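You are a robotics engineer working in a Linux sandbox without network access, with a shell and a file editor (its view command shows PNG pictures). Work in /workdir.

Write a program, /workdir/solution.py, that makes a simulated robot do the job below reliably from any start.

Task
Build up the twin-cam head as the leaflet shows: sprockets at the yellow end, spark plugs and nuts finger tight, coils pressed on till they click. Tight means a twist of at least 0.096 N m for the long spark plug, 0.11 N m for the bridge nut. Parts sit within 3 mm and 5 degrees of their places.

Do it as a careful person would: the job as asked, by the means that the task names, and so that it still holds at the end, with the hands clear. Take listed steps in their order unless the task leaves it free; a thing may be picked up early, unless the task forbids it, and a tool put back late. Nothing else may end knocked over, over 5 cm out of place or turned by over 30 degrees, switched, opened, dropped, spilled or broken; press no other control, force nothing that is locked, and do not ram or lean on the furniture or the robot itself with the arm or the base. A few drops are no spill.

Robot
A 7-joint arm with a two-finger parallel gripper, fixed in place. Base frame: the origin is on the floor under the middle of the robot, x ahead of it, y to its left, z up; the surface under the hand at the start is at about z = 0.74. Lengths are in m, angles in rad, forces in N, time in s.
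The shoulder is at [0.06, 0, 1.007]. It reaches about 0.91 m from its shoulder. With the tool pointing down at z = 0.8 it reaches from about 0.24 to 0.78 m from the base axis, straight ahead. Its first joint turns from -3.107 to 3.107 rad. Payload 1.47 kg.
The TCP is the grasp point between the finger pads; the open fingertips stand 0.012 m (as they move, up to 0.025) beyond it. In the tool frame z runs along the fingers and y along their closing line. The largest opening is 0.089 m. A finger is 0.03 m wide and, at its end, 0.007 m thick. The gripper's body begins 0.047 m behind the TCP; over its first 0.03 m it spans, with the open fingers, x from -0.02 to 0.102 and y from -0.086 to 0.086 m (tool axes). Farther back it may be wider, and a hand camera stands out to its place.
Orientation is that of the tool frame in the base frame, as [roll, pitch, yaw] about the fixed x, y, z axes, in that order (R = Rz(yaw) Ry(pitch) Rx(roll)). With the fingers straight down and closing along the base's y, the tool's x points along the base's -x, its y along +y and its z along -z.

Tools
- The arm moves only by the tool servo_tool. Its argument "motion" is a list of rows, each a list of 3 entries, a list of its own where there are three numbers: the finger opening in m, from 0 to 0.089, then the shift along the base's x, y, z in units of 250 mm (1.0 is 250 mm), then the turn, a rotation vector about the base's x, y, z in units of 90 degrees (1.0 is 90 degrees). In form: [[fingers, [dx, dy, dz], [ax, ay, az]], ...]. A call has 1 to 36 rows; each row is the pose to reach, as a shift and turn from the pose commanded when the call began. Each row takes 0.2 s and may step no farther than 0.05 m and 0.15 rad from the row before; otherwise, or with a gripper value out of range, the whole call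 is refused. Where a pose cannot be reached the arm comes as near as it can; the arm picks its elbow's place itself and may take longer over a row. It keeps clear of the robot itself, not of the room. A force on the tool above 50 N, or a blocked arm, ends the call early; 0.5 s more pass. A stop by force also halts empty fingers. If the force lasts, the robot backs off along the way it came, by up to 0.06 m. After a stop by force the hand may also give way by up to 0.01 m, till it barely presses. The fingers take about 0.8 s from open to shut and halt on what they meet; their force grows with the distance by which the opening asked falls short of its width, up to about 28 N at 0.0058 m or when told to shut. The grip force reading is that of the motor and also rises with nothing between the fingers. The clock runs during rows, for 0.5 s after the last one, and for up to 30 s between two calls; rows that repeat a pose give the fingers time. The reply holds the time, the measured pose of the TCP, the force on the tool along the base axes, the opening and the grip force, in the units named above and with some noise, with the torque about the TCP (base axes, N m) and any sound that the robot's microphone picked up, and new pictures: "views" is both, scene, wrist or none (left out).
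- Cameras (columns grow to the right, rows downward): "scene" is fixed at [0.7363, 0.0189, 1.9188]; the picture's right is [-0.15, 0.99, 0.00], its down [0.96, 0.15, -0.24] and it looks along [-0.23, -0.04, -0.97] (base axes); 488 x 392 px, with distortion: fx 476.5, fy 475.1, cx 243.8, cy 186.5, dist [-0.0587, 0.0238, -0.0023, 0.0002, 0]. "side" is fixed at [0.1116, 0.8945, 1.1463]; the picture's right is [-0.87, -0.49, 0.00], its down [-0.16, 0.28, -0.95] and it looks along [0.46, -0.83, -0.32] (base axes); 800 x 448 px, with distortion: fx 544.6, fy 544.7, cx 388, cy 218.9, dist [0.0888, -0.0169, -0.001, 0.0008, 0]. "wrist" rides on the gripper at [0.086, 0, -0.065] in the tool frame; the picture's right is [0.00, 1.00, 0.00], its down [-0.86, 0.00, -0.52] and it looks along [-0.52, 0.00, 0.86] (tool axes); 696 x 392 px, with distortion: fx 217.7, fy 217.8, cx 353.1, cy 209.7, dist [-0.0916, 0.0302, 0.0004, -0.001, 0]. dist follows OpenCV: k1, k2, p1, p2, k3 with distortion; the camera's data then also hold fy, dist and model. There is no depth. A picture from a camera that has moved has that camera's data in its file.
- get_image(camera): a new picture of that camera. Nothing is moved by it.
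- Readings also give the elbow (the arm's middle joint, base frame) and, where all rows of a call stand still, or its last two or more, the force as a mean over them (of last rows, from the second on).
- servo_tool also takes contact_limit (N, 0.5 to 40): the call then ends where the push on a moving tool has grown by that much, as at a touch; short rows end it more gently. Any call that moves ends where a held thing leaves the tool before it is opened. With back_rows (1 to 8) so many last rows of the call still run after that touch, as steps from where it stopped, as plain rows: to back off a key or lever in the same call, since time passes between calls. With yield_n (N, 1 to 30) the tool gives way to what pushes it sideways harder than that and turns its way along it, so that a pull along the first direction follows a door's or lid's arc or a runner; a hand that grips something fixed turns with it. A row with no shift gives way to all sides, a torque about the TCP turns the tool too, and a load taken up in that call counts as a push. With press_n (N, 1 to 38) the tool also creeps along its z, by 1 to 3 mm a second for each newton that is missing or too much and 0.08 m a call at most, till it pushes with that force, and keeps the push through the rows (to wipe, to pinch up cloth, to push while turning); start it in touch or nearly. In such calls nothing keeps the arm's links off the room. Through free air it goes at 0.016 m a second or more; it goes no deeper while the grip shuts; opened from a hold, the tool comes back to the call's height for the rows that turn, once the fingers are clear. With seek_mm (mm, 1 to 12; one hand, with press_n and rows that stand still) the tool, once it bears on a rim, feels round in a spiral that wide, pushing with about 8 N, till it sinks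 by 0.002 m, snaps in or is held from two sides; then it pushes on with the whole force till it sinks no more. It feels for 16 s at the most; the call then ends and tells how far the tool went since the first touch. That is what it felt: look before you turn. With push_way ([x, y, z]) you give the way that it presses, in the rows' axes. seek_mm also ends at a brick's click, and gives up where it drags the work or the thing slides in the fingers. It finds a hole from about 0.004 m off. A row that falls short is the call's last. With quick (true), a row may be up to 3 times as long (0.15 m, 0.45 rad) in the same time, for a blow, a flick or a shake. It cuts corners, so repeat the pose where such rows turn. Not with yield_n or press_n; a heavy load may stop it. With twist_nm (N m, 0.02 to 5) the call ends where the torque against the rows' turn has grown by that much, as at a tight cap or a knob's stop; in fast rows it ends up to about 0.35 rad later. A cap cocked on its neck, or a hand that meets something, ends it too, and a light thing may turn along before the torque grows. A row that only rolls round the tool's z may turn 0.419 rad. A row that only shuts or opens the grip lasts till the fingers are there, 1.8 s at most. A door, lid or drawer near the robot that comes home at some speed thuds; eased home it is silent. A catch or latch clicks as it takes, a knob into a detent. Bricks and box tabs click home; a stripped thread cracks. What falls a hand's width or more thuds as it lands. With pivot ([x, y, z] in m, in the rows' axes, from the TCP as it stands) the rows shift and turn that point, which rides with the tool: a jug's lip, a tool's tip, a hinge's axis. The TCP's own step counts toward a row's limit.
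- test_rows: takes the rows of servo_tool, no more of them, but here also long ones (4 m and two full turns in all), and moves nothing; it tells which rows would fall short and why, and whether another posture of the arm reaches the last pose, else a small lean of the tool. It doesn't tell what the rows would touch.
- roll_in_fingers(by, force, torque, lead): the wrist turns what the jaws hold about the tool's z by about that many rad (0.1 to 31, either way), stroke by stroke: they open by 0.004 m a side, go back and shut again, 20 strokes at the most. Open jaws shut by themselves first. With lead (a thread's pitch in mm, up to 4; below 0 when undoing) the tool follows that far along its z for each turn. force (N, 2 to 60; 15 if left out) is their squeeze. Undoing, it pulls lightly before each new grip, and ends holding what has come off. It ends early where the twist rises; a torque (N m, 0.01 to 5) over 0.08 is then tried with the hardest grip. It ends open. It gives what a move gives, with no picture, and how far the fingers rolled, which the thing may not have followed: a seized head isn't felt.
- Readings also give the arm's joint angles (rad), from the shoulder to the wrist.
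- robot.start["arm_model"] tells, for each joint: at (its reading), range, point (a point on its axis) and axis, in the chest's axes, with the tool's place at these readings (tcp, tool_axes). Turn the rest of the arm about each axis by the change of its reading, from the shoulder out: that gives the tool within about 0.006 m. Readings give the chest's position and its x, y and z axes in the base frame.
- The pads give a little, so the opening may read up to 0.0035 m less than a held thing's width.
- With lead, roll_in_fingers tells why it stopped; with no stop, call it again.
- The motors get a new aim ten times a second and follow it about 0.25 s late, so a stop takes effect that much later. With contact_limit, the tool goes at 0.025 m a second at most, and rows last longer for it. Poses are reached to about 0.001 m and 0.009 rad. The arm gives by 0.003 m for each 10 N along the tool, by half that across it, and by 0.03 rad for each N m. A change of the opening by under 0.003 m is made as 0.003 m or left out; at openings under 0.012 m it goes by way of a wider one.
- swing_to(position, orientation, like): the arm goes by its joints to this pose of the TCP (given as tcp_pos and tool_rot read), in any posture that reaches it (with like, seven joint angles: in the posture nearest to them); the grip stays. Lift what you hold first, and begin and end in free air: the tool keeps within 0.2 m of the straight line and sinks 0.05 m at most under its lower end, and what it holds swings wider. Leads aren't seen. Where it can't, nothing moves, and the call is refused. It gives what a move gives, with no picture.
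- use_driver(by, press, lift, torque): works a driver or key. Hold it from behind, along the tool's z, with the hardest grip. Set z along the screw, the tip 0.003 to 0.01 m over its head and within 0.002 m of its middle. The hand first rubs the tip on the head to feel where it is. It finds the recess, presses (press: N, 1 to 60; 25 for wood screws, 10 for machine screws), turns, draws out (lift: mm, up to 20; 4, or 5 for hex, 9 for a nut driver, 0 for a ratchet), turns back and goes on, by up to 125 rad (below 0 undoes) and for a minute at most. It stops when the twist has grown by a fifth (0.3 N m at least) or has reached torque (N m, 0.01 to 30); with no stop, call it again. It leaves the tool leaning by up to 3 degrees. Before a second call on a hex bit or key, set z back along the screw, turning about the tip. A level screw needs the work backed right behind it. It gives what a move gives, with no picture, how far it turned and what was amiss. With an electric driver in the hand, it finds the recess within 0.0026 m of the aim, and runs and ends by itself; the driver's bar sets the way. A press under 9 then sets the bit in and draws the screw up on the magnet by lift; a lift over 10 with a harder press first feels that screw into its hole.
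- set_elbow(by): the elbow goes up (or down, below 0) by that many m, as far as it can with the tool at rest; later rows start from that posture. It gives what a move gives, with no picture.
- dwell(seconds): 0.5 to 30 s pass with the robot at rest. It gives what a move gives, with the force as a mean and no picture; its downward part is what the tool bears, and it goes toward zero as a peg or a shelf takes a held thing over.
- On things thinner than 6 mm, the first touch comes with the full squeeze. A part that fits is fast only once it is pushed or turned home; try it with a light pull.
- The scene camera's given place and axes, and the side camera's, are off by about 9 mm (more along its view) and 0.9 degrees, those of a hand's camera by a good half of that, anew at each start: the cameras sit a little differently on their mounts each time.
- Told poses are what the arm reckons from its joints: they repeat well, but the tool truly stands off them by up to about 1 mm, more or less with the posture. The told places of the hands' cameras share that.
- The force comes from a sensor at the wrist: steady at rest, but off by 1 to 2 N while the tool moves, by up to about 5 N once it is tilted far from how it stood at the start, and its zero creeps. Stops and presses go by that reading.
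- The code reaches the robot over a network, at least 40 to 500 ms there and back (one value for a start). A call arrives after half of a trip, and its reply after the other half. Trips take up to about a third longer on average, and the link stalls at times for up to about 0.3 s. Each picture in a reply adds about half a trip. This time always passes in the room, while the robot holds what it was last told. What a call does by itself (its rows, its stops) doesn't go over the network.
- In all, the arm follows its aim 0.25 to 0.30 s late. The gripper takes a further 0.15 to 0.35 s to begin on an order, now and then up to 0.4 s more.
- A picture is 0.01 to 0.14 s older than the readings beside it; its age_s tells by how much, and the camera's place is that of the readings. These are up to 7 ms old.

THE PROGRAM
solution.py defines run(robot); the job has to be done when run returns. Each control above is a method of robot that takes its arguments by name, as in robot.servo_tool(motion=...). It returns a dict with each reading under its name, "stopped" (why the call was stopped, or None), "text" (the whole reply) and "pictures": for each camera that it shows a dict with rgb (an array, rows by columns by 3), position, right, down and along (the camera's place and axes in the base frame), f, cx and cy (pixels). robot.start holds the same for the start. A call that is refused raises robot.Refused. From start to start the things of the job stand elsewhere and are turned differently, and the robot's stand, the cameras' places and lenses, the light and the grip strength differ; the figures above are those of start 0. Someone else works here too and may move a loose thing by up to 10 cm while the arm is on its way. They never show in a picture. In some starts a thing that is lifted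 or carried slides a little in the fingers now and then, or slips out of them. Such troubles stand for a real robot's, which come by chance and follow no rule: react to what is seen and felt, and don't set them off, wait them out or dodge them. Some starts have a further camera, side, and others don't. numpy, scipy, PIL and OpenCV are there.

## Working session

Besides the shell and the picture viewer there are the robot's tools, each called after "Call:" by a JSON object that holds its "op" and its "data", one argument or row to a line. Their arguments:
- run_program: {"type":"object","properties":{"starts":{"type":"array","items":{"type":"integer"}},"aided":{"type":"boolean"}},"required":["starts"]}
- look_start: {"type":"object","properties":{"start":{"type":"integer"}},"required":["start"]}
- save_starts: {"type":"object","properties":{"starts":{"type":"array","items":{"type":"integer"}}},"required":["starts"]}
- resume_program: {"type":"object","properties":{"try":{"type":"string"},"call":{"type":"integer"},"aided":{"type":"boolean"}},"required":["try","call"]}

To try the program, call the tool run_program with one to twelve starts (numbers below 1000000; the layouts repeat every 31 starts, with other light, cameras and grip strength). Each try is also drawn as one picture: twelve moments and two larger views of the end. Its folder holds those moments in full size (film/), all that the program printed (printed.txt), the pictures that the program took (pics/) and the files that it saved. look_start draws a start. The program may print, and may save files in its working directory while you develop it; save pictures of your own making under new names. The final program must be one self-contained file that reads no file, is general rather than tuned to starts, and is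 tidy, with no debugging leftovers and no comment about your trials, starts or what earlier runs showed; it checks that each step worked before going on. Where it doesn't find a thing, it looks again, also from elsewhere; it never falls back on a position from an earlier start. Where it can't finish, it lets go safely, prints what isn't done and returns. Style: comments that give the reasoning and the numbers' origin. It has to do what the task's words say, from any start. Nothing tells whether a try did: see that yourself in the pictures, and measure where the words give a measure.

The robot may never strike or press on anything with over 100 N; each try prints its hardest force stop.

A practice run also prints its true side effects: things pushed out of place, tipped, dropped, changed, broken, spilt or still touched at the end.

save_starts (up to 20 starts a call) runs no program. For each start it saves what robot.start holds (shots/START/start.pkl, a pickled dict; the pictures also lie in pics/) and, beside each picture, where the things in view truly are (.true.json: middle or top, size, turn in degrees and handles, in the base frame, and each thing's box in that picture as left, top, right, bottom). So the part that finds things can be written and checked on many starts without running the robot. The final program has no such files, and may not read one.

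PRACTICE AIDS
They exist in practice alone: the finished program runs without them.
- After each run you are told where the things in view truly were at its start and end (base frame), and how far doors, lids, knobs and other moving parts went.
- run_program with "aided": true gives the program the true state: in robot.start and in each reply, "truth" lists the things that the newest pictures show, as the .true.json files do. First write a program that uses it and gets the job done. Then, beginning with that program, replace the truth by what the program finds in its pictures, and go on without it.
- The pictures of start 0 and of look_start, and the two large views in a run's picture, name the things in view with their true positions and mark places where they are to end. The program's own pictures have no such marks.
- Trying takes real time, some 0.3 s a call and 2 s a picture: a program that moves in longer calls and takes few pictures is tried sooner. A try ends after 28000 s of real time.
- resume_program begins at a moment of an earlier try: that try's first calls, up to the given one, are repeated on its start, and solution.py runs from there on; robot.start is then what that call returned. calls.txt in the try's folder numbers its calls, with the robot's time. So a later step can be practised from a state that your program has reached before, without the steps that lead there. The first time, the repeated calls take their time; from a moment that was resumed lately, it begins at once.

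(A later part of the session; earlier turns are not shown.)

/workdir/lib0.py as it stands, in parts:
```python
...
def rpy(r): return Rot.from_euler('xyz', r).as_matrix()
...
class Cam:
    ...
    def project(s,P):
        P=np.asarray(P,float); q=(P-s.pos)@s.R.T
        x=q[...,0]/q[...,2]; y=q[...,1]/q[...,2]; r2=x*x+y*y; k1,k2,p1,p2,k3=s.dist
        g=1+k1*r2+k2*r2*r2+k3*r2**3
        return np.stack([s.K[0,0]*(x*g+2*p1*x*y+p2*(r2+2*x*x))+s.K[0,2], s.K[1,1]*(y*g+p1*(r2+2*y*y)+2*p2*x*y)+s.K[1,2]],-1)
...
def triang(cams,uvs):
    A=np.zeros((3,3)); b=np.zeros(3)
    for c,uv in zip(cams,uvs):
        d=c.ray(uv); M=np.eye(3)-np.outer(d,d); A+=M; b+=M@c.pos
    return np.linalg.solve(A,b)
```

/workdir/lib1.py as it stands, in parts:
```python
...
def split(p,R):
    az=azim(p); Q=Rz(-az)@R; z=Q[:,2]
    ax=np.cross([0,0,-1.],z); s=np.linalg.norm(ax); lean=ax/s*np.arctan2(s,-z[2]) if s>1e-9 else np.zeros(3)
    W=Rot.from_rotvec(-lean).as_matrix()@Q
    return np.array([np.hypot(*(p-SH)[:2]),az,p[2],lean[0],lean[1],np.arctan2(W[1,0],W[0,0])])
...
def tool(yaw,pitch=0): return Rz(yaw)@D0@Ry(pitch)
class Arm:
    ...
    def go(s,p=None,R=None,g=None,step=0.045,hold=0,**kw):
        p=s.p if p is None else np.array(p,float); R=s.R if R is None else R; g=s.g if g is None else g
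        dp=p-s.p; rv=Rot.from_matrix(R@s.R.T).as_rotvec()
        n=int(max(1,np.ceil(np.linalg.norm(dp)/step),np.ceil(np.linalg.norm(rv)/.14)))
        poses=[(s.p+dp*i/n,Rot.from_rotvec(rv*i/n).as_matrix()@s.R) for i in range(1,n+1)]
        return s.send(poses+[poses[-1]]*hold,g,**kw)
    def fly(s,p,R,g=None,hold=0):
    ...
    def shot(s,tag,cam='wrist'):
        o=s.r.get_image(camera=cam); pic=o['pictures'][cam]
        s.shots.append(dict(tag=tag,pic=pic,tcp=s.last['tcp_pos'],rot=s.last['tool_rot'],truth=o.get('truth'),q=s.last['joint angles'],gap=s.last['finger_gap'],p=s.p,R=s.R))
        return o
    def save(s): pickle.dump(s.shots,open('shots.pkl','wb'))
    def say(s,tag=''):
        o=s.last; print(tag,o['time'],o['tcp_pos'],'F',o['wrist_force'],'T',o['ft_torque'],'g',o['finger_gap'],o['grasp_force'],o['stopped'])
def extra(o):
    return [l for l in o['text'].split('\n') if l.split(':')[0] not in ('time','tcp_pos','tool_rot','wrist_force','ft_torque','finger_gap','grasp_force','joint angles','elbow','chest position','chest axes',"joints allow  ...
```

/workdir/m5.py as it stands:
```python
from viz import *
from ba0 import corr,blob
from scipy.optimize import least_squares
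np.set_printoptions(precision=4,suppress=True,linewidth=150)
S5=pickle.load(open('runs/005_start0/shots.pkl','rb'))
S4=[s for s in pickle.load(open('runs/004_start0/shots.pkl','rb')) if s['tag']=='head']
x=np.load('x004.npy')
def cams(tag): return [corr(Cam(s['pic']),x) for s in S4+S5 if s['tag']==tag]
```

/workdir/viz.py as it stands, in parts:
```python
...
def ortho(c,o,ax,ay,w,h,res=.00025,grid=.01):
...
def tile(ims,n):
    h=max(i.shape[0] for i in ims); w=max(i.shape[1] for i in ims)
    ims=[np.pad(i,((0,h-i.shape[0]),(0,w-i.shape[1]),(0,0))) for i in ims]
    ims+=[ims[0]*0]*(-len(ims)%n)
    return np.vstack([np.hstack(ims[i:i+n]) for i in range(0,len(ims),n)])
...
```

Call:
{"op": "run_program", "data": {
  "starts": [0]
}}

```text
start 0: the program ran to its end; ended at 141 s after 24 calls; force stops 0; side effects: none; picture: runs/007_start0/film.png
truly, at the start (base frame, m): bucket tappet middle [0.533, 0.255, 0.753], turned 155.0 degrees; bucket tappet middle [0.596, 0.421, 0.753], turned -119.0 degrees; bucket tappet middle [0.74, 0.245, 0.753], turned -10.0 degrees; bucket tappet middle [0.521, 0.437, 0.753], turned -101.0 degrees; bucket tappet middle [0.749, 0.332, 0.753], turned 41.0 degrees; bucket tappet middle [0.398, -0.013, 0.753], turned -34.0 degrees; bucket tappet middle [0.724, 0.45, 0.753], turned 107.0 degrees; bucket tappet middle [0.696, -0.037, 0.753], turned 117.0 degrees; inlet camshaft middle [0.614, -0.33, 0.783], turned -90.0 degrees; exhaust camshaft middle [0.704, -0.321, 0.783], turned -90.0 degrees; cam bridge middle [0.437, 0.123, 0.752], turned -106.0 degrees; cam bridge middle [0.476, 0.196, 0.752], turned 80.0 degrees; long spark plug middle [0.461, -0.213, 0.788], turned -101.0 degrees; long spark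 plug middle [0.45, -0.272, 0.788], turned -101.0 degrees; pencil coil middle [0.362, -0.318, 0.76], turned -170.0 degrees; pencil coil middle [0.418, -0.45, 0.762], turned -63.0 degrees
truly, at the end (base frame, m): bucket tappet middle [0.533, 0.255, 0.753], turned 155.0 degrees; bucket tappet middle [0.596, 0.421, 0.753], turned -119.0 degrees; bucket tappet middle [0.74, 0.245, 0.753], turned -10.0 degrees; bucket tappet middle [0.521, 0.437, 0.753], turned -101.0 degrees; bucket tappet middle [0.749, 0.332, 0.753], turned 41.0 degrees; bucket tappet middle [0.398, -0.013, 0.753], turned -34.0 degrees; bucket tappet middle [0.724, 0.45, 0.753], turned 107.0 degrees; bucket tappet middle [0.696, -0.037, 0.753], turned 117.0 degrees; inlet camshaft middle [0.614, -0.33, 0.783], turned -90.0 degrees; exhaust camshaft middle [0.704, -0.321, 0.783], turned -90.0 degrees; cam bridge middle [0.437, 0.123, 0.752], turned -106.0 degrees; cam bridge middle [0.476, 0.196, 0.752], turned 80.0 degrees; long spark plug middle [0.57, -0.09, 0.848], turned -6.0 degrees; long spark plug middle [0.45, -0.272, 0.788], turned -101.0 degrees; pencil coil middle [0.362, -0.318, 0.76], turned -170.0 degrees; pencil coil middle [0.418, -0.45, 0.762], turned -63.0 degrees
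down 10.2 [0.4611, -0.2134, 0.8139] F [0.1, 0.0, 0.4] T [-0.01, 0.03, 0.0] g 0.0404 0.0 None
grip 11.8 [0.4611, -0.2134, 0.8139] F [0.1, 0.1, 0.3] T [-0.03, 0.01, 0.0] g 0.0104 28.0 None
up 12.6 [0.4612, -0.2133, 0.8159] F [0.1, -0.1, -0.4] T [0.02, 0.01, 0.0] g 0.0104 28.2 None
[]
up 13.4 [0.4609, -0.2134, 0.8188] F [0.1, -0.1, -0.3] T [0.01, 0.02, 0.0] g 0.0104 27.5 None
[]
up 14.4 [0.461, -0.2132, 0.8238] F [0.2, -0.1, -0.4] T [0.02, 0.05, 0.0] g 0.0104 27.7 None
[]
up 15.6 [0.461, -0.2127, 0.8342] F [0.5, 0.0, -0.7] T [0.0, 0.07, 0.0] g 0.0104 28.0 None
[]
up 17.2 [0.462, -0.2133, 0.8543] F [0.1, 0.0, -0.6] T [0.01, 0.02, 0.0] g 0.0104 28.4 None
[]
up 19.0 [0.4612, -0.2126, 0.8841] F [0.0, 0.0, -0.5] T [0.0, 0.01, -0.01] g 0.0104 27.7 None
[]
up 20.9 [0.4615, -0.2129, 0.9145] F [-0.1, -0.2, -0.7] T [0.03, 0.0, 0.0] g 0.0104 28.6 None
[]
 24.2 [0.5698, -0.0902, 0.95] F [0.2, -0.2, -0.6] T [0.04, 0.03, 0.0] g 0.0104 27.5 None
above 25.6 [0.5691, -0.0901, 0.8943] F [-0.3, -0.2, -0.4] T [0.03, -0.03, 0.01] g 0.0104 28.0 None
touch 27.3 [0.5698, -0.0903, 0.8791] F [0.2, -0.1, 0.3] T [0.01, 0.01, 0.02] g 0.0104 27.9 stopped in row 1: the force on the tool changed by as much as was asked; the commanded pose now lies on the row's line, as far along as the tool got
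["stopped in row 1: the force on the tool changed by as much as was asked; the commanded pose now lies on the row's line, as far along as the tool got"]
roll 67.4 [0.5697, -0.0905, 0.8764] F [0.3, 0.0, 0.0] T [-0.01, 0.05, 0.0] g 0.016 0.1 None
[3.141, 0.005, -2.572] 12.008 5 ['mean force: [0.34, 0.02, -0.06]']
roll 115.8 [0.5697, -0.0902, 0.8746] F [0.2, -0.5, -0.2] T [0.07, 0.03, 0.0] g 0.0164 0.1 None
[-3.128, 0.002, -1.946] 12.008 5 ['mean force: [0.25, -0.36, -0.08]']
roll 141.1 [0.5702, -0.0906, 0.874] F [0.1, -0.5, -0.2] T [0.07, 0.02, 0.0] g 0.0172 0.1 the twist at the wrist rose to the torque asked for
[3.141, -0.014, -0.47] 1.623 4 ['mean force: [-0.01, -0.47, -0.31]', 'stopped: the twist at the wrist rose to the torque asked for']
```

```bash
cd /workdir; python3 -c "
from m5 import *
Z=np.array([0,0,1.]); X=np.array([1.,0,0]); Y=np.array([0,1.,0])
S=pickle.load(open('runs/007_start0/shots.pkl','rb'))
ims=[cv2.resize(s['pic']['rgb'][130:392,230:480][::-1,::-1,::-1],None,fx=1.8,fy=1.8,interpolation=cv2.INTER_CUBIC) for s in S[:4]]
def face(c,p):
    d=np.array(p)-c.pos; d[2]=0; d/=np.linalg.norm(d); return np.cross(d,Z)
N=cams('nut')
n0=np.array([.353,.4025,.755])
uv=[]
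for c in N[:2]:
    u=c.project(n0).astype(int); r=c.rgb.astype(int); m=((r[...,0]-r[...,2])>35)&((r[...,1]-r[...,2])>28)
    m=m.astype(np.uint8); mm=np.zeros_like(m); mm[u[1]-45:u[1]+45,u[0]-45:u[0]+45]=m[u[1]-45:u[1]+45,u[0]-45:u[0]+45]
    from scipy import ndimage as ni
    h=ni.binary_fill_holes(mm)&(mm==0); l,k=ni.label(h); i=np.argmax(np.bincount(l.ravel())[1:])+1; uv.append(np.array(ni.center_of_mass(l==i))[::-1])
top=triang(N[:2],uv); print(top,uv,[c.project(top) for c in N[:2]])
i2=[ortho(N[0],top,X,Y,.03,.03,.00007,.005),ortho(N[0],top*[1,1,0]+[0,0,.742],X,Y,.03,.03,.00007,.005),ortho(N[1],top*[1,1,0]+[0,0,.75],face(N[1],top),Z,.03,.03,.00007,.005)]
cv2.imwrite('v/a.png',tile(ims+i2,4))
"
```

```text
[0.3476 0.4026 0.7513] [array([282.1565, 202.5478]), array([281.5135, 205.9459])] [array([282.0426, 202.5293]), array([281.6287, 205.9284])]
```

View /workdir/v/a.png

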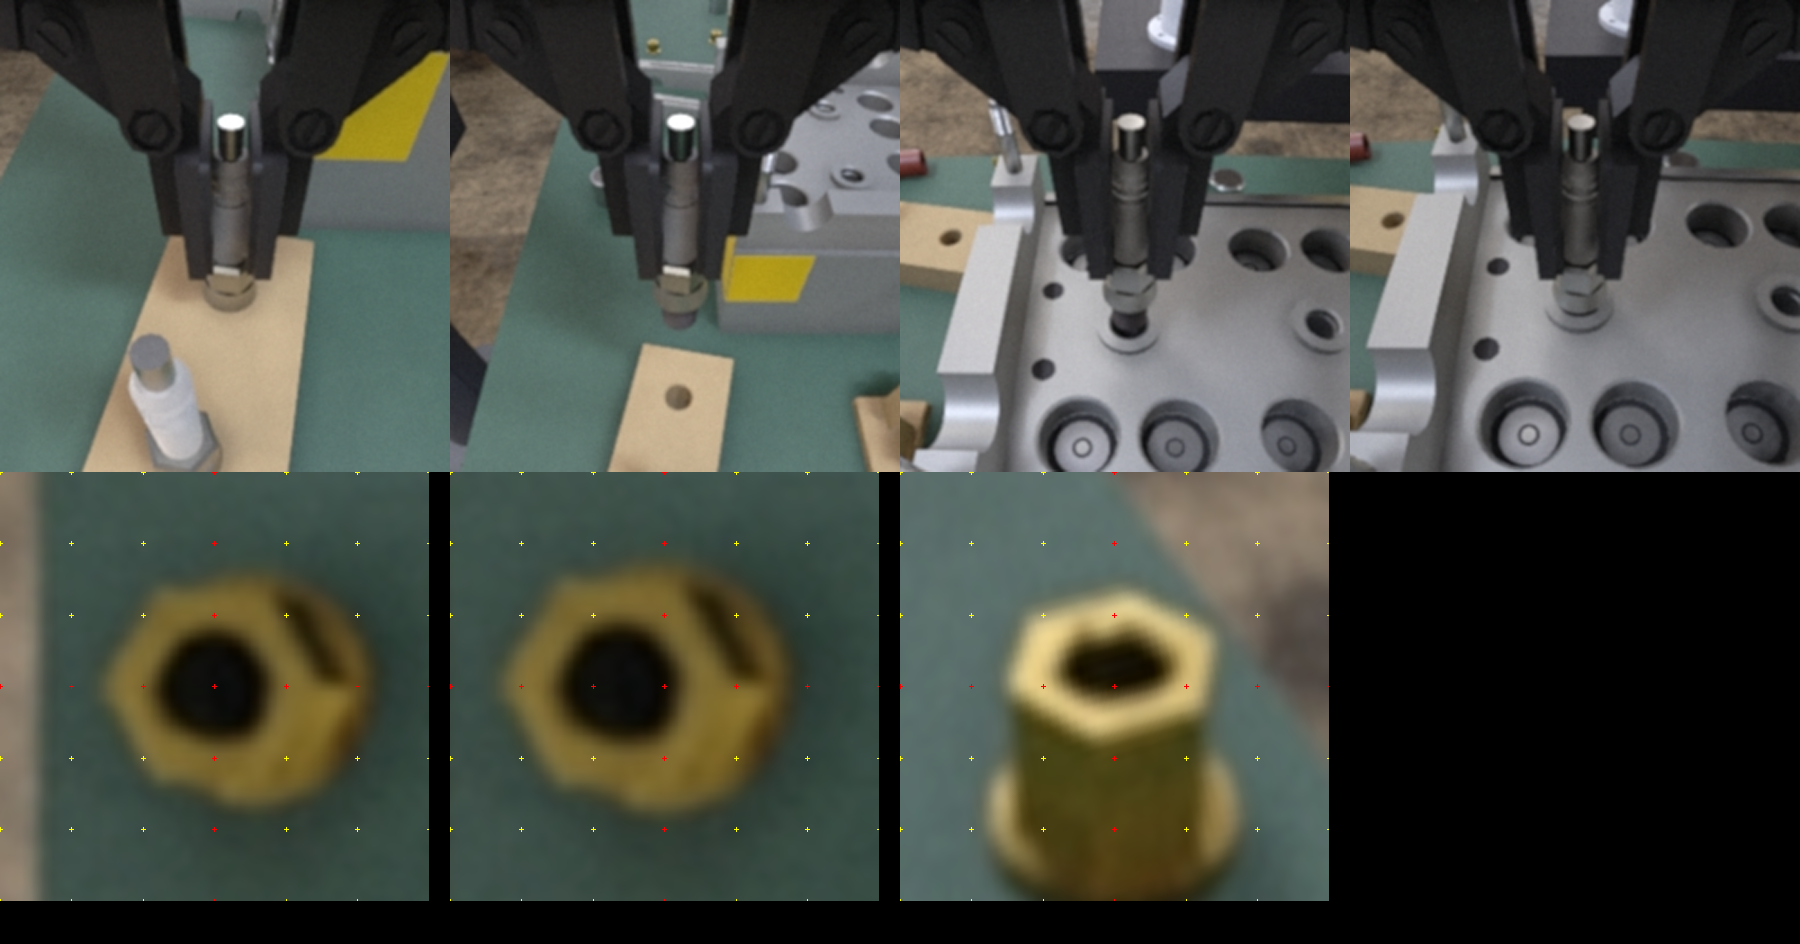

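```bash
cd /workdir; tail -3 runs/007_start0/calls.txt; cat > solution.py <<'E'
import sys,os
sys.path.insert(0,'/workdir')
from lib1 import *
r=np.radians; Z=np.array([0,0,1.])
def H(u,v,h): return np.array([.5697+v,-.0505-u,.820+h])
def run(robot):
    a=Arm(robot)
    a.go(a.p+.08*Z,g=.03)
    a.fly([.45,-.272,.95],tool(r(-90)),g=.04,hold=1)
    a.go([.45,-.272,.814],step=.02,hold=1); a.go(g=0)
    o=a.go([.45,-.272,.95],step=.02); a.say('up')
    a.fly(H(-.04,0,.13),tool(r(0)),hold=1)
    a.go(H(-.04,0,.075),step=.02,hold=1)
    o=a.go(H(-.04,0,.05),contact_limit=5); a.say('touch')
    o=robot.roll_in_fingers(by=31,lead=1.25,torque=.16); a=Arm(type('x',(),dict(start=o))); a.r=robot; a.say('roll'); print(o['fingers rolled'],o['strokes'])
    a.go(a.p+.08*Z,g=.03)
    for (x,y),(u,v),off in (((.398,-.013),(.022,-.045),0),((.533,.255),(.058,-.045),.001),((.696,-.037),(-.022,-.045),.002),((.596,.421),(.058,.045),.0)):
        a.fly([x,y,.95],tool(r(90)),g=.05,hold=1)
        a.go([x,y,.781],step=.03,hold=1); a.go(g=0); 
        o=a.go([x,y,.95],step=.02); a.say('up'); a.shot('tap')
        a.fly(H(u,v+off,.13),tool(r(90)),hold=1)
        a.go(H(u,v+off,.044),step=.02,hold=1); a.shot('tap')
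        o=a.go(H(u,v+off,.02),contact_limit=4); a.say('touch')
        if a.p[2]>.820+.035:
            o=a.go(hold=1,press_n=8,seek_mm=3); a.say('seek'); print(extra(o)); a.p=np.array(o['tcp_pos'])
        a.go(g=.036,hold=1); a.go(a.p+.09*Z,step=.03); a.shot('tap')
    for x,v in ((.614,-.045),(.704,.045)):
        a.fly([x,-.312,.95],tool(r(-90)),g=.05,hold=1)
        a.go([x,-.312,.83],step=.03,hold=1)
        a.go([x,-.312,.783-.008+.025],contact_limit=5); a.say('down')
        a.go(g=0); a.say('grip'); a.shot('cam')
        o=a.go([x,-.312,.82],step=.005,hold=3); a.say('up'); print(extra(o)); 
        o=a.go([x,-.312,.97],step=.02,hold=3); a.say('up'); a.shot('cam')
        a.fly(H(0,v,.15),tool(r(-90)),hold=1)
        a.go(H(0,v,.065),step=.02,hold=1); a.shot('cam')
        o=a.go(H(0,v,.03),contact_limit=8); a.say('touch')
        a.go(g=.03,hold=1); a.go(a.p+.11*Z,step=.03); a.shot('cam')
    a.save()
E
```

```text
22 115.8 s get_image
23 141.1 s roll_in_fingers
24 141.1 s get_image
```

Call:
{"op": "resume_program", "data": {
  "try": "007_start0",
  "call": 23
}}

```text
start 0: the program ran to its end; ended at 341 s after 91 calls; force stops 0; side effects: none; picture: runs/008_start0/film.png
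truly, at the start (base frame, m): bucket tappet middle [0.533, 0.255, 0.753], turned 155.0 degrees; bucket tappet middle [0.596, 0.421, 0.753], turned -119.0 degrees; bucket tappet middle [0.74, 0.245, 0.753], turned -10.0 degrees; bucket tappet middle [0.521, 0.437, 0.753], turned -101.0 degrees; bucket tappet middle [0.749, 0.332, 0.753], turned 41.0 degrees; bucket tappet middle [0.398, -0.013, 0.753], turned -34.0 degrees; bucket tappet middle [0.724, 0.45, 0.753], turned 107.0 degrees; bucket tappet middle [0.696, -0.037, 0.753], turned 117.0 degrees; inlet camshaft middle [0.614, -0.33, 0.783], turned -90.0 degrees; exhaust camshaft middle [0.704, -0.321, 0.783], turned -90.0 degrees; cam bridge middle [0.437, 0.123, 0.752], turned -106.0 degrees; cam bridge middle [0.476, 0.196, 0.752], turned 80.0 degrees; long spark plug middle [0.461, -0.213, 0.788], turned -101.0 degrees; long spark plug middle [0.45, -0.272, 0.788], turned -101.0 degrees; pencil coil middle [0.362, -0.318, 0.76], turned -170.0 degrees; pencil coil middle [0.418, -0.45, 0.762], turned -63.0 degrees
truly, at the end (base frame, m): bucket tappet middle [0.525, -0.108, 0.819], turned 155.0 degrees; bucket tappet middle [0.596, 0.421, 0.753], turned -119.0 degrees; bucket tappet middle [0.74, 0.245, 0.753], turned -10.0 degrees; bucket tappet middle [0.521, 0.437, 0.753], turned -101.0 degrees; bucket tappet middle [0.749, 0.332, 0.753], turned 41.0 degrees; bucket tappet middle [0.525, -0.072, 0.819], turned -34.0 degrees; bucket tappet middle [0.724, 0.45, 0.753], turned 107.0 degrees; bucket tappet middle [0.69, -0.036, 0.753], turned 119.0 degrees; inlet camshaft middle [0.525, -0.069, 0.847], turned -90.0 degrees; exhaust camshaft middle [0.615, -0.06, 0.847], turned -90.0 degrees; cam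 bridge middle [0.437, 0.123, 0.752], turned -106.0 degrees; cam bridge middle [0.476, 0.196, 0.752], turned 80.0 degrees; long spark plug middle [0.57, -0.09, 0.848], turned -6.0 degrees; long spark plug middle [0.57, -0.01, 0.849], turned -13.0 degrees; pencil coil middle [0.362, -0.318, 0.76], turned -170.0 degrees; pencil coil middle [0.418, -0.45, 0.762], turned -63.0 degrees
h, approached as far as the arm can: row 11 (row 11: joint 1 at its end (1 is at the shoulder); short by 0.035 m and 0.0 rad)
joints allow a turn about the tool's z of: [3.491, -2.443]
chest position: [-0.0001, 0.0, 1.0068]
chest axes: [[1.0, 0.0, 0.0], [0.0, 1.0, 0.0], [0.0, 0.0, 1.0]]
up 283.0 [0.6094, 0.3506, 0.9325] F [-0.2, -0.3, 0.0] T [0.06, -0.04, 0.01] g 0.0 21.7 None
touch 289.9 [0.6148, -0.1082, 0.8458] F [0.0, 0.0, 0.7] T [0.05, -0.03, 0.01] g 0.0 21.0 stopped in row 1: the force on the tool changed by as much as was asked; the commanded pose now lies on the row's line, as far along as the tool got
down 302.1 [0.614, -0.3127, 0.8003] F [-0.2, -0.7, 0.3] T [0.1, -0.05, 0.01] g 0.05 0.1 None
grip 303.5 [0.614, -0.3123, 0.7999] F [-0.7, -0.4, 0.4] T [0.07, -0.07, -0.01] g 0.0184 28.1 None
up 305.7 [0.6136, -0.3126, 0.8196] F [-0.1, -0.2, -6.5] T [0.33, -0.04, 0.01] g 0.0184 27.5 None
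['mean force: [-0.25, -0.21, -6.51]']
up 308.5 [0.6138, -0.3133, 0.9703] F [-0.4, -0.2, -6.6] T [0.32, -0.08, 0.01] g 0.018 27.9 None
touch 314.6 [0.5245, -0.0511, 0.8637] F [0.1, -0.7, -5.4] T [0.34, -0.05, 0.13] g 0.0184 27.5 stopped in row 1: the force on the tool changed by as much as was asked; the commanded pose now lies on the row's line, as far along as the tool got
FLY None time: 321.0
tcp_pos: [0.6932, -0.2864, 0.952]
tool_rot: [-3.14, -0.003, -1.572]
wrist_force: [-0.4, -0.4, 0.2]
ft_torque: [0.06, -0.07, 0.01]
finger_gap: 0.05
grasp_force: 0.1
joint angles: [2.597, -1.213, -2.077, 0.283, -0.997, 1.778, 1.279]
elbow: [0.326, -0.108, 1.0859]
out of reach, approached as far as the arm can: row 8 (row 8: the arm is stretched; short by 0.03 m and 0.0 rad)
joints allow a turn about the tool's z of: [1.745, -4.363]
chest position: [-0.0001, 0.0, 1.0068]
chest axes: [[1.0, 0.0, 0.0], [0.0, 1.0, 0.0], [0.0, 0.0, 1.0]]
down 325.4 [0.7039, -0.3106, 0.8006] F [-0.4, -0.2, 0.2] T [0.04, -0.07, 0.01] g 0.05 0.0 None
grip 327.0 [0.7041, -0.3107, 0.8006] F [-2.6, 0.2, 0.6] T [0.06, 0.0, 0.04] g 0.0184 28.5 None
up 329.0 [0.7043, -0.3099, 0.8201] F [0.0, -0.3, -5.3] T [0.18, -0.01, 0.01] g 0.0184 27.8 None
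['mean force: [0.0, -0.34, -5.3]']
up 331.7 [0.7022, -0.3089, 0.8853] F [-0.1, -0.5, -5.6] T [0.2, -0.04, 0.0] g 0.0184 27.7 None
touch 338.2 [0.6149, -0.0499, 0.8643] F [-0.3, -0.3, -5.1] T [0.2, -0.06, 0.02] g 0.0184 27.8 stopped in row 1: the force on the tool changed by as much as was asked; the commanded pose now lies on the row's line, as far along as the tool got
```

```bash
cd /workdir; grep -v "^chest\|^elbow\|^wrist_f\|^ft_\|^finger\|^grasp\|^joints allow\|^tool_rot" runs/008_start0/printed.txt | cut -c1-170 | head -40; python3 -c "
from viz import *
S=pickle.load(open('runs/008_start0/shots.pkl','rb'))
for s in S: print(s['tag'],s['q'])
ims=[cv2.resize(s['pic']['rgb'][100:392,200:510][::-1,::-1,::-1],None,fx=1.5,fy=1.5,interpolation=cv2.INTER_CUBIC) for s in S[:2]+S[4:6]]
im2=[cv2.resize(s['pic']['rgb'][::-1,::-1,::-1],None,fx=1.335,fy=1.335,interpolation=cv2.INTER_CUBIC) for s in [S[12],S[13],S[14],S[19]]]
cv2.imwrite('v/a.png',tile([tile(ims,4)],1)); cv2.imwrite('v/b.png',tile(im2,2))
"
```

```text
up 150.0 [0.4495, -0.2721, 0.9503] F [0.1, -0.2, -0.5] T [0.04, 0.01, 0.0] g 0.0104 27.6 None
touch 156.2 [0.5699, -0.0102, 0.879] F [-0.4, -0.4, 0.9] T [0.03, -0.03, 0.01] g 0.0104 28.4 stopped in row 1: the force on the tool changed by as much as was asked; the 
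roll 218.0 [0.5701, -0.0103, 0.8758] F [-0.2, -0.4, -0.1] T [0.07, -0.04, 0.0] g 0.016 0.1 None
19.024 7
up 233.1 [0.3977, -0.0128, 0.95] F [-0.2, -0.3, -0.3] T [0.05, -0.04, 0.01] g 0.0276 28.1 None
touch 238.4 [0.5247, -0.0726, 0.8468] F [-0.7, -0.6, 0.8] T [0.08, -0.03, 0.01] g 0.0276 28.2 stopped in row 1: the force on the tool changed by as much as was asked; the
up 250.1 [0.533, 0.2549, 0.9504] F [0.1, -0.2, -0.1] T [0.04, -0.01, 0.01] g 0.028 28.5 None
touch 255.9 [0.5251, -0.1084, 0.8604] F [-0.4, -0.3, 0.1] T [0.05, -0.02, 0.01] g 0.028 28.5 stopped in row 1: the force on the tool changed by as much as was asked; the 
seek 258.9 [0.5243, -0.1085, 0.847] F [0.5, -0.3, 0.9] T [0.03, -0.1, 0.0] g 0.028 28.1 stopped in row 2: it sank and bears again, or is held from two sides; the commande
['mean force: [-1.5, -0.11, 4.77]', 'the tool went since the first touch: [-0.0007, -0.0001, -0.0134]', 'stopped in row 2: it sank and bears again, or is held from two si
up 268.2 [0.6965, -0.0364, 0.8242] F [0.3, -0.4, 0.5] T [0.07, 0.05, 0.01] g 0.0 21.3 stopped in row 3: the held thing left the tool; the commanded pose is now the measur
touch 273.7 [0.5276, -0.0289, 0.8463] F [-0.8, -0.5, 1.8] T [0.03, -0.02, 0.0] g 0.0 21.7 stopped in row 1: the force on the tool changed by as much as was asked; the com
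FLY None time: 279.7
tcp_pos: [0.6109, 0.3429, 0.9479]
joint angles: [3.063, -1.164, -1.635, 1.082, -1.178, 1.705, -0.557]
out of reach, approached as far as the arm can: row 11 (row 11: joint 1 at its end (1 is at the shoulder); short by 0.035 m and 0.0 rad)
up 283.0 [0.6094, 0.3506, 0.9325] F [-0.2, -0.3, 0.0] T [0.06, -0.04, 0.01] g 0.0 21.7 None
touch 289.9 [0.6148, -0.1082, 0.8458] F [0.0, 0.0, 0.7] T [0.05, -0.03, 0.01] g 0.0 21.0 stopped in row 1: the force on the tool changed by as much as was asked; the comm
down 302.1 [0.614, -0.3127, 0.8003] F [-0.2, -0.7, 0.3] T [0.1, -0.05, 0.01] g 0.05 0.1 None
grip 303.5 [0.614, -0.3123, 0.7999] F [-0.7, -0.4, 0.4] T [0.07, -0.07, -0.01] g 0.0184 28.1 None
up 305.7 [0.6136, -0.3126, 0.8196] F [-0.1, -0.2, -6.5] T [0.33, -0.04, 0.01] g 0.0184 27.5 None
['mean force: [-0.25, -0.21, -6.51]']
up 308.5 [0.6138, -0.3133, 0.9703] F [-0.4, -0.2, -6.6] T [0.32, -0.08, 0.01] g 0.018 27.9 None
touch 314.6 [0.5245, -0.0511, 0.8637] F [0.1, -0.7, -5.4] T [0.34, -0.05, 0.13] g 0.0184 27.5 stopped in row 1: the force on the tool changed by as much as was asked; the
FLY None time: 321.0
tcp_pos: [0.6932, -0.2864, 0.952]
joint angles: [2.597, -1.213, -2.077, 0.283, -0.997, 1.778, 1.279]
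out of reach, approached as far as the arm can: row 8 (row 8: the arm is stretched; short by 0.03 m and 0.0 rad)
down 325.4 [0.7039, -0.3106, 0.8006] F [-0.4, -0.2, 0.2] T [0.04, -0.07, 0.01] g 0.05 0.0 None
grip 327.0 [0.7041, -0.3107, 0.8006] F [-2.6, 0.2, 0.6] T [0.06, 0.0, 0.04] g 0.0184 28.5 None
up 329.0 [0.7043, -0.3099, 0.8201] F [0.0, -0.3, -5.3] T [0.18, -0.01, 0.01] g 0.0184 27.8 None
['mean force: [0.0, -0.34, -5.3]']
up 331.7 [0.7022, -0.3089, 0.8853] F [-0.1, -0.5, -5.6] T [0.2, -0.04, 0.0] g 0.0184 27.7 None
touch 338.2 [0.6149, -0.0499, 0.8643] F [-0.3, -0.3, -5.1] T [0.2, -0.06, 0.02] g 0.0184 27.8 stopped in row 1: the force on the tool changed by as much as was asked; the
tap [0.904, -0.654, -0.819, 2.482, -0.501, 1.19, -1.171]
tap [1.833, -0.375, -1.93, 2.171, -0.461, 0.888, -1.389]
tap [1.611, -0.22, -1.698, 2.086, -0.257, 1.042, -1.531]
tap [2.672, -0.48, -1.991, 1.773, -0.471, 1.199, -0.754]
tap [1.808, -0.384, -1.977, 2.145, -0.457, 0.89, -1.468]
tap [1.611, -0.255, -1.763, 2.054, -0.284, 1.056, -1.585]
tap [2.501, -0.932, -2.265, 1.389, -0.737, 1.162, -1.248]
tap [1.885, -0.391, -1.888, 2.18, -0.482, 0.892, -1.278]
tap [1.644, -0.283, -1.621, 2.094, -0.325, 1.052, -1.382]
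tap [3.067, -1.211, -1.604, 1.098, -1.232, 1.703, -0.524]
tap [1.943, -1.342, -1.497, 1.693, -1.339, 1.611, -1.07]
tap [1.97, -1.246, -1.408, 1.6, -1.241, 1.71, -1.1]
cam [1.881, -1.244, -1.859, 1.377, -1.187, 1.367, 1.602]
cam [1.958, -1.037, -1.742, 1.136, -1.016, 1.651, 1.503]
cam [1.691, -0.958, -1.518, 2.101, -1.009, 1.312, 2.169]
cam [1.66, -0.885, -1.354, 1.97, -0.867, 1.477, 2.107]
cam [2.374, -1.349, -2.054, 0.675, -1.058, 1.457, 1.395]
cam [2.52, -1.278, -2.135, 0.403, -0.948, 1.632, 1.285]
cam [2.072, -0.838, -1.852, 1.744, -0.853, 1.251, 2.014]
cam [2.059, -0.737, -1.759, 1.609, -0.735, 1.417, 1.948]
```

View /workdir/v/a.png

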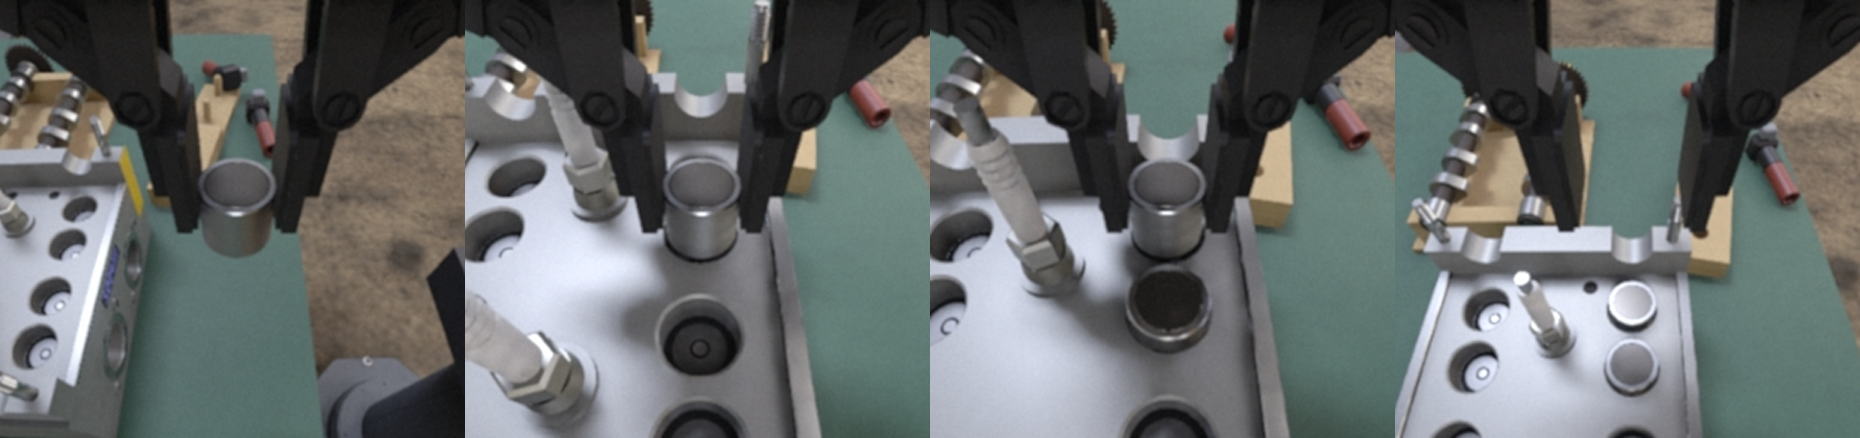

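View /workdir/v/b.png

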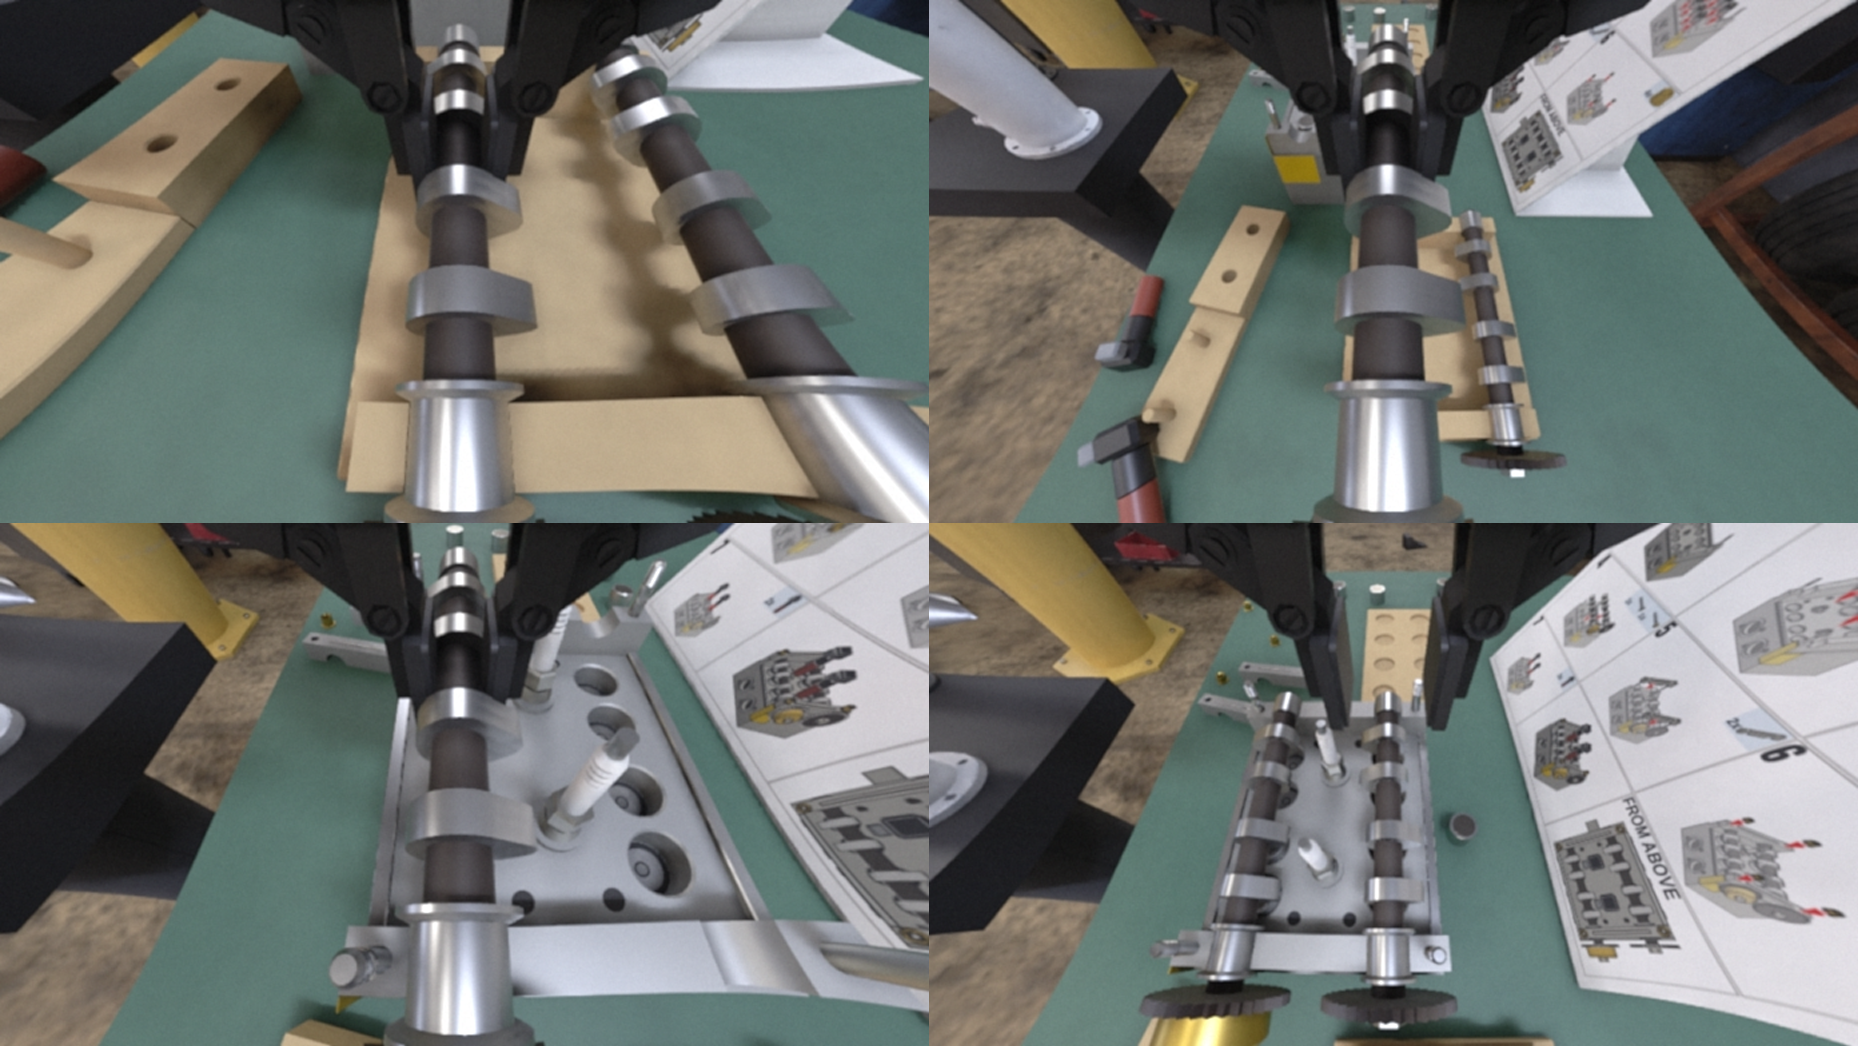

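```bash
cd /workdir; tail -2 runs/008_start0/calls.txt; cat >> lib1.py <<'E'
JP=np.array([[.06,0,1.007],[.06,0,1.007],[.06,0,1.3],[.1125,0,1.3],[.035,0,1.6425],[.035,0,1.6425],[-.041,0,1.7395]])
JA=np.array([[0,0,1.],[0,1,0]]*3+[[0,0,1.]])
TCP0=np.array([-.041,0,1.8893]); R0=np.diag([-1.,-1,1])
def fk(q):
    R=np.eye(3); t=np.zeros(3); P=[];A=[]
    for p,a,x in zip(JP,JA,q):
        P.append(R@p+t); A.append(R@a); c,s=np.cos(x),np.sin(x)
        Q=np.array([[c,-s,0],[s,c,0],[0,0,1]]) if a[2] else np.array([[c,0,s],[0,1,0],[-s,0,c]])
        t=R@(p-Q@p)+t; R=R@Q
    p=R@TCP0+t; A=np.array(A)
    return p,R@R0,np.vstack([np.cross(A,p-np.array(P)).T,A.T])
def ik(p,R):
    c=split(p,R); ref=np.array([c[1],.5,0,1.5,0,1.1,-c[5]]); q=ref.copy(); w=np.array([0,0,1,0,.5,0,0])
    for it in range(60):
        pp,RR,J=fk(q); e=np.r_[p-pp,Rot.from_matrix(R@RR.T).as_rotvec()*.3]; J[3:]*=.3
        k=.05*.75**it+1e-4
        dq=np.linalg.solve(J.T@J+np.diag(k*k*w+1e-5),J.T@e-k*k*w*(q-ref)); q+=dq*min(1,.4/np.abs(dq).max())
    return q,np.linalg.norm(e)
def swing(s,p,R):
    q,e=ik(np.array(p,float),R); t=s.last['time']
    o=s.r.swing_to(position=list(map(float,p)),orientation=list(Rot.from_matrix(R).as_euler('xyz')),like=list(q)); s.last=o; s.p=np.array(p,float); s.R=R
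    print('swing',round(o['time']-t,1),round(e,4),np.round(q,2),np.round(o['joint angles'],2),np.round((o['tcp_pos']-s.p)*1e3,1),extra(o))
Arm.swing=swing
E
cat > solution.py <<'E'
import sys,os
sys.path.insert(0,'/workdir')
from lib1 import *
r=np.radians; Z=np.array([0,0,1.])
def H(u,v,h): return np.array([.5697+v,-.0505-u,.820+h])
def run(robot):
    a=Arm(robot)
    a.go([.55,-.05,1.05],g=.05)
    for (x,y,yaw),u in (((.476,.1962,-10+.2),.092),((.437,.123,-16),-.092)):
        a.swing([x,y,1.0],tool(r(yaw)))
        a.go([x,y,.775],step=.03,g=.04,hold=1); a.go(g=0); 
        o=a.go([x,y,1.0],step=.02,hold=2); a.say('up'); a.shot('br')
        a.swing(H(u,0,.16),tool(r(0)))
        a.go(H(u,0,.099),step=.02,hold=1); a.shot('br')
        o=a.go(H(u,0,.055),contact_limit=5); a.say('touch')
        if a.p[2]>.820+.07:
            o=a.go(hold=1,press_n=8,seek_mm=3); a.say('seek'); print(extra(o)); a.p=np.array(o['tcp_pos'])
        a.shot('br')
        a.go(g=.025,hold=1); a.go(a.p+.11*Z,step=.03); a.shot('br')
    x,y=.3476,.4026
    a.swing([x,y,1.0],tool(r(0)))
    a.go([x,y,.7685],step=.03,g=.035,hold=1); a.go(g=0); 
    o=a.go([x,y,1.0],step=.02,hold=2); a.say('up'); a.shot('nut')
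    a.swing(H(-.092,-.0685,.16),tool(r(0)))
    a.go(H(-.092,-.0685,.093),step=.02,hold=1); a.shot('nut')
    o=a.go(H(-.092,-.0685,.07),contact_limit=4); a.say('touch'); a.shot('nut')
    for i in range(3):
        o=robot.roll_in_fingers(by=31,lead=1.25,torque=.17); a.last=o; a.say('roll'); print(o['tool_rot'],o['fingers rolled'],o['strokes'],extra(o)); a.shot('nut')
        if o['stopped']: break
    a.p=np.array(o['tcp_pos']); a.R=rpy(o['tool_rot'])
    a.go(a.p+.1*Z,g=.03); a.shot('nut')
    a.save()
E
```

```text
113 341.3 s servo_tool
114 341.3 s get_image
```

Call:
{"op": "resume_program", "data": {
  "try": "008_start0",
  "call": 90
}}

```text
start 0: the program ran to its end; ended at 517 s after 45 calls; force stops 1, the hardest at 84 N; side effects: none; picture: runs/009_start0/film.png
truly, at the start (base frame, m): bucket tappet middle [0.533, 0.255, 0.753], turned 155.0 degrees; bucket tappet middle [0.596, 0.421, 0.753], turned -119.0 degrees; bucket tappet middle [0.74, 0.245, 0.753], turned -10.0 degrees; bucket tappet middle [0.521, 0.437, 0.753], turned -101.0 degrees; bucket tappet middle [0.749, 0.332, 0.753], turned 41.0 degrees; bucket tappet middle [0.398, -0.013, 0.753], turned -34.0 degrees; bucket tappet middle [0.724, 0.45, 0.753], turned 107.0 degrees; bucket tappet middle [0.696, -0.037, 0.753], turned 117.0 degrees; inlet camshaft middle [0.614, -0.33, 0.783], turned -90.0 degrees; exhaust camshaft middle [0.704, -0.321, 0.783], turned -90.0 degrees; cam bridge middle [0.437, 0.123, 0.752], turned -106.0 degrees; cam bridge middle [0.476, 0.196, 0.752], turned 80.0 degrees; long spark plug middle [0.461, -0.213, 0.788], turned -101.0 degrees; long spark plug middle [0.45, -0.272, 0.788], turned -101.0 degrees; pencil coil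 middle [0.362, -0.318, 0.76], turned -170.0 degrees; pencil coil middle [0.418, -0.45, 0.762], turned -63.0 degrees
truly, at the end (base frame, m): bucket tappet middle [0.525, -0.108, 0.819], turned 154.0 degrees; bucket tappet middle [0.596, 0.421, 0.753], turned -119.0 degrees; bucket tappet middle [0.74, 0.245, 0.753], turned -10.0 degrees; bucket tappet middle [0.521, 0.437, 0.753], turned -101.0 degrees; bucket tappet middle [0.749, 0.332, 0.753], turned 41.0 degrees; bucket tappet middle [0.442, 0.0, 0.753], turned -18.0 degrees; bucket tappet middle [0.724, 0.45, 0.753], turned 107.0 degrees; bucket tappet middle [0.69, -0.036, 0.753], turned 118.0 degrees; inlet camshaft middle [0.603, -0.291, 0.784], turned -93.0 degrees; exhaust camshaft middle [0.693, -0.288, 0.783], turned -93.0 degrees; cam bridge middle [0.57, 0.041, 0.86], turned -90.0 degrees; cam bridge middle [0.571, -0.143, 0.86], turned 90.0 degrees; long spark plug middle [0.57, -0.09, 0.848], turned -6.0 degrees; long spark plug middle [0.57, -0.01, 0.849], turned -13.0 degrees; pencil coil middle [0.362, -0.318, 0.76], turned -170.0 degrees; pencil coil middle [0.418, -0.45, 0.762], turned -63.0 degrees
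4755, 0.1957, 1.0003] F [-0.1, -0.6, -1.3] T [0.09, -0.04, 0.01] g 0.018 27.6 None
swing 2.0 0.0 [-0.27  0.19 -0.    1.77  0.    1.18 -0.27] [-0.25  0.19 -0.02  1.77  0.    1.18 -0.27] [ 0.1 -0.4  0.2] ['stops so far: 1, the hardest at 84 N']
touch 323.7 [0.5702, -0.1425, 0.8825] F [-1.0, 0.1, 1.2] T [0.03, 0.09, -0.01] g 0.018 28.2 stopped in row 1: the force on the tool changed by as much as was asked; the commanded pose now lies on the row's line, as far along as the tool got
swing 1.9 0.0 [ 0.32 -0.26  0.    2.22  0.    1.19  0.59] [ 0.31 -0.27  0.01  2.22 -0.    1.18  0.6 ] [-0.6  0.5  0.2] ['stops so far: 1, the hardest at 84 N']
up 335.7 [0.437, 0.1234, 0.9998] F [0.0, -0.3, -1.5] T [0.05, -0.03, 0.01] g 0.018 28.2 None
swing 2.2 0.0 [0.08 0.13 0.   1.85 0.   1.17 0.08] [ 0.18  0.13 -0.11  1.85  0.02  1.16  0.08] [-0.4  0.7  0.3] ['stops so far: 1, the hardest at 84 N']
touch 342.9 [0.5697, 0.0414, 0.8824] F [0.0, -0.2, -0.2] T [0.05, -0.1, 0.01] g 0.018 28.3 stopped in row 1: the force on the tool changed by as much as was asked; the commanded pose now lies on the row's line, as far along as the tool got
swing 2.0 0.0 [0.95 0.06 0.   1.87 0.   1.21 0.95] [ 0.91  0.06  0.04  1.87 -0.    1.2   0.96] [-0.1  0.2  0.1] ['stops so far: 1, the hardest at 84 N']
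up 354.9 [0.3476, 0.4024, 1.0009] F [0.0, -0.3, -0.3] T [0.05, -0.02, 0.02] g 0.0132 27.9 None
swing 2.0 0.0 [ 0.09 -0.09 -0.    2.11 -0.    1.13  0.09] [ 0.11 -0.1  -0.02  2.11  0.    1.13  0.09] [ 0.2 -0.7  0.6] ['stops so far: 1, the hardest at 84 N']
touch 359.8 [0.5012, 0.0417, 0.9059] F [-0.6, -0.3, 1.1] T [0.06, -0.07, 0.01] g 0.0132 27.4 stopped in row 1: the force on the tool changed by as much as was asked; the commanded pose now lies on the row's line, as far along as the tool got
roll 421.3 [0.5013, 0.0416, 0.9016] F [-0.3, -0.3, 0.0] T [0.05, -0.05, 0.02] g 0.0212 0.0 None
[3.136, -0.004, -2.623] 18.326 7 ['mean force: [-0.27, -0.24, 0.05]', 'stops so far: 1, the hardest at 84 N']
roll 481.6 [0.5019, 0.0421, 0.8991] F [-0.5, -0.6, -0.1] T [0.09, -0.1, 0.02] g 0.0212 0.1 None
[3.14, 0.005, -2.63] 15.708 6 ['mean force: [-0.24, -0.5, 0.0]', 'stops so far: 1, the hardest at 84 N']
roll 515.2 [0.5004, 0.0409, 0.8981] F [-0.3, -0.6, 0.0] T [0.1, -0.07, 0.01] g 0.0212 0.0 the twist at the wrist rose to the torque asked for
[-3.138, 0.002, 0.803] 3.438 4 ['mean force: [-0.4, -0.61, 0.02]', 'stops so far: 1, the hardest at 84 N', 'stopped: the twist at the wrist rose to the torque asked for']
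```

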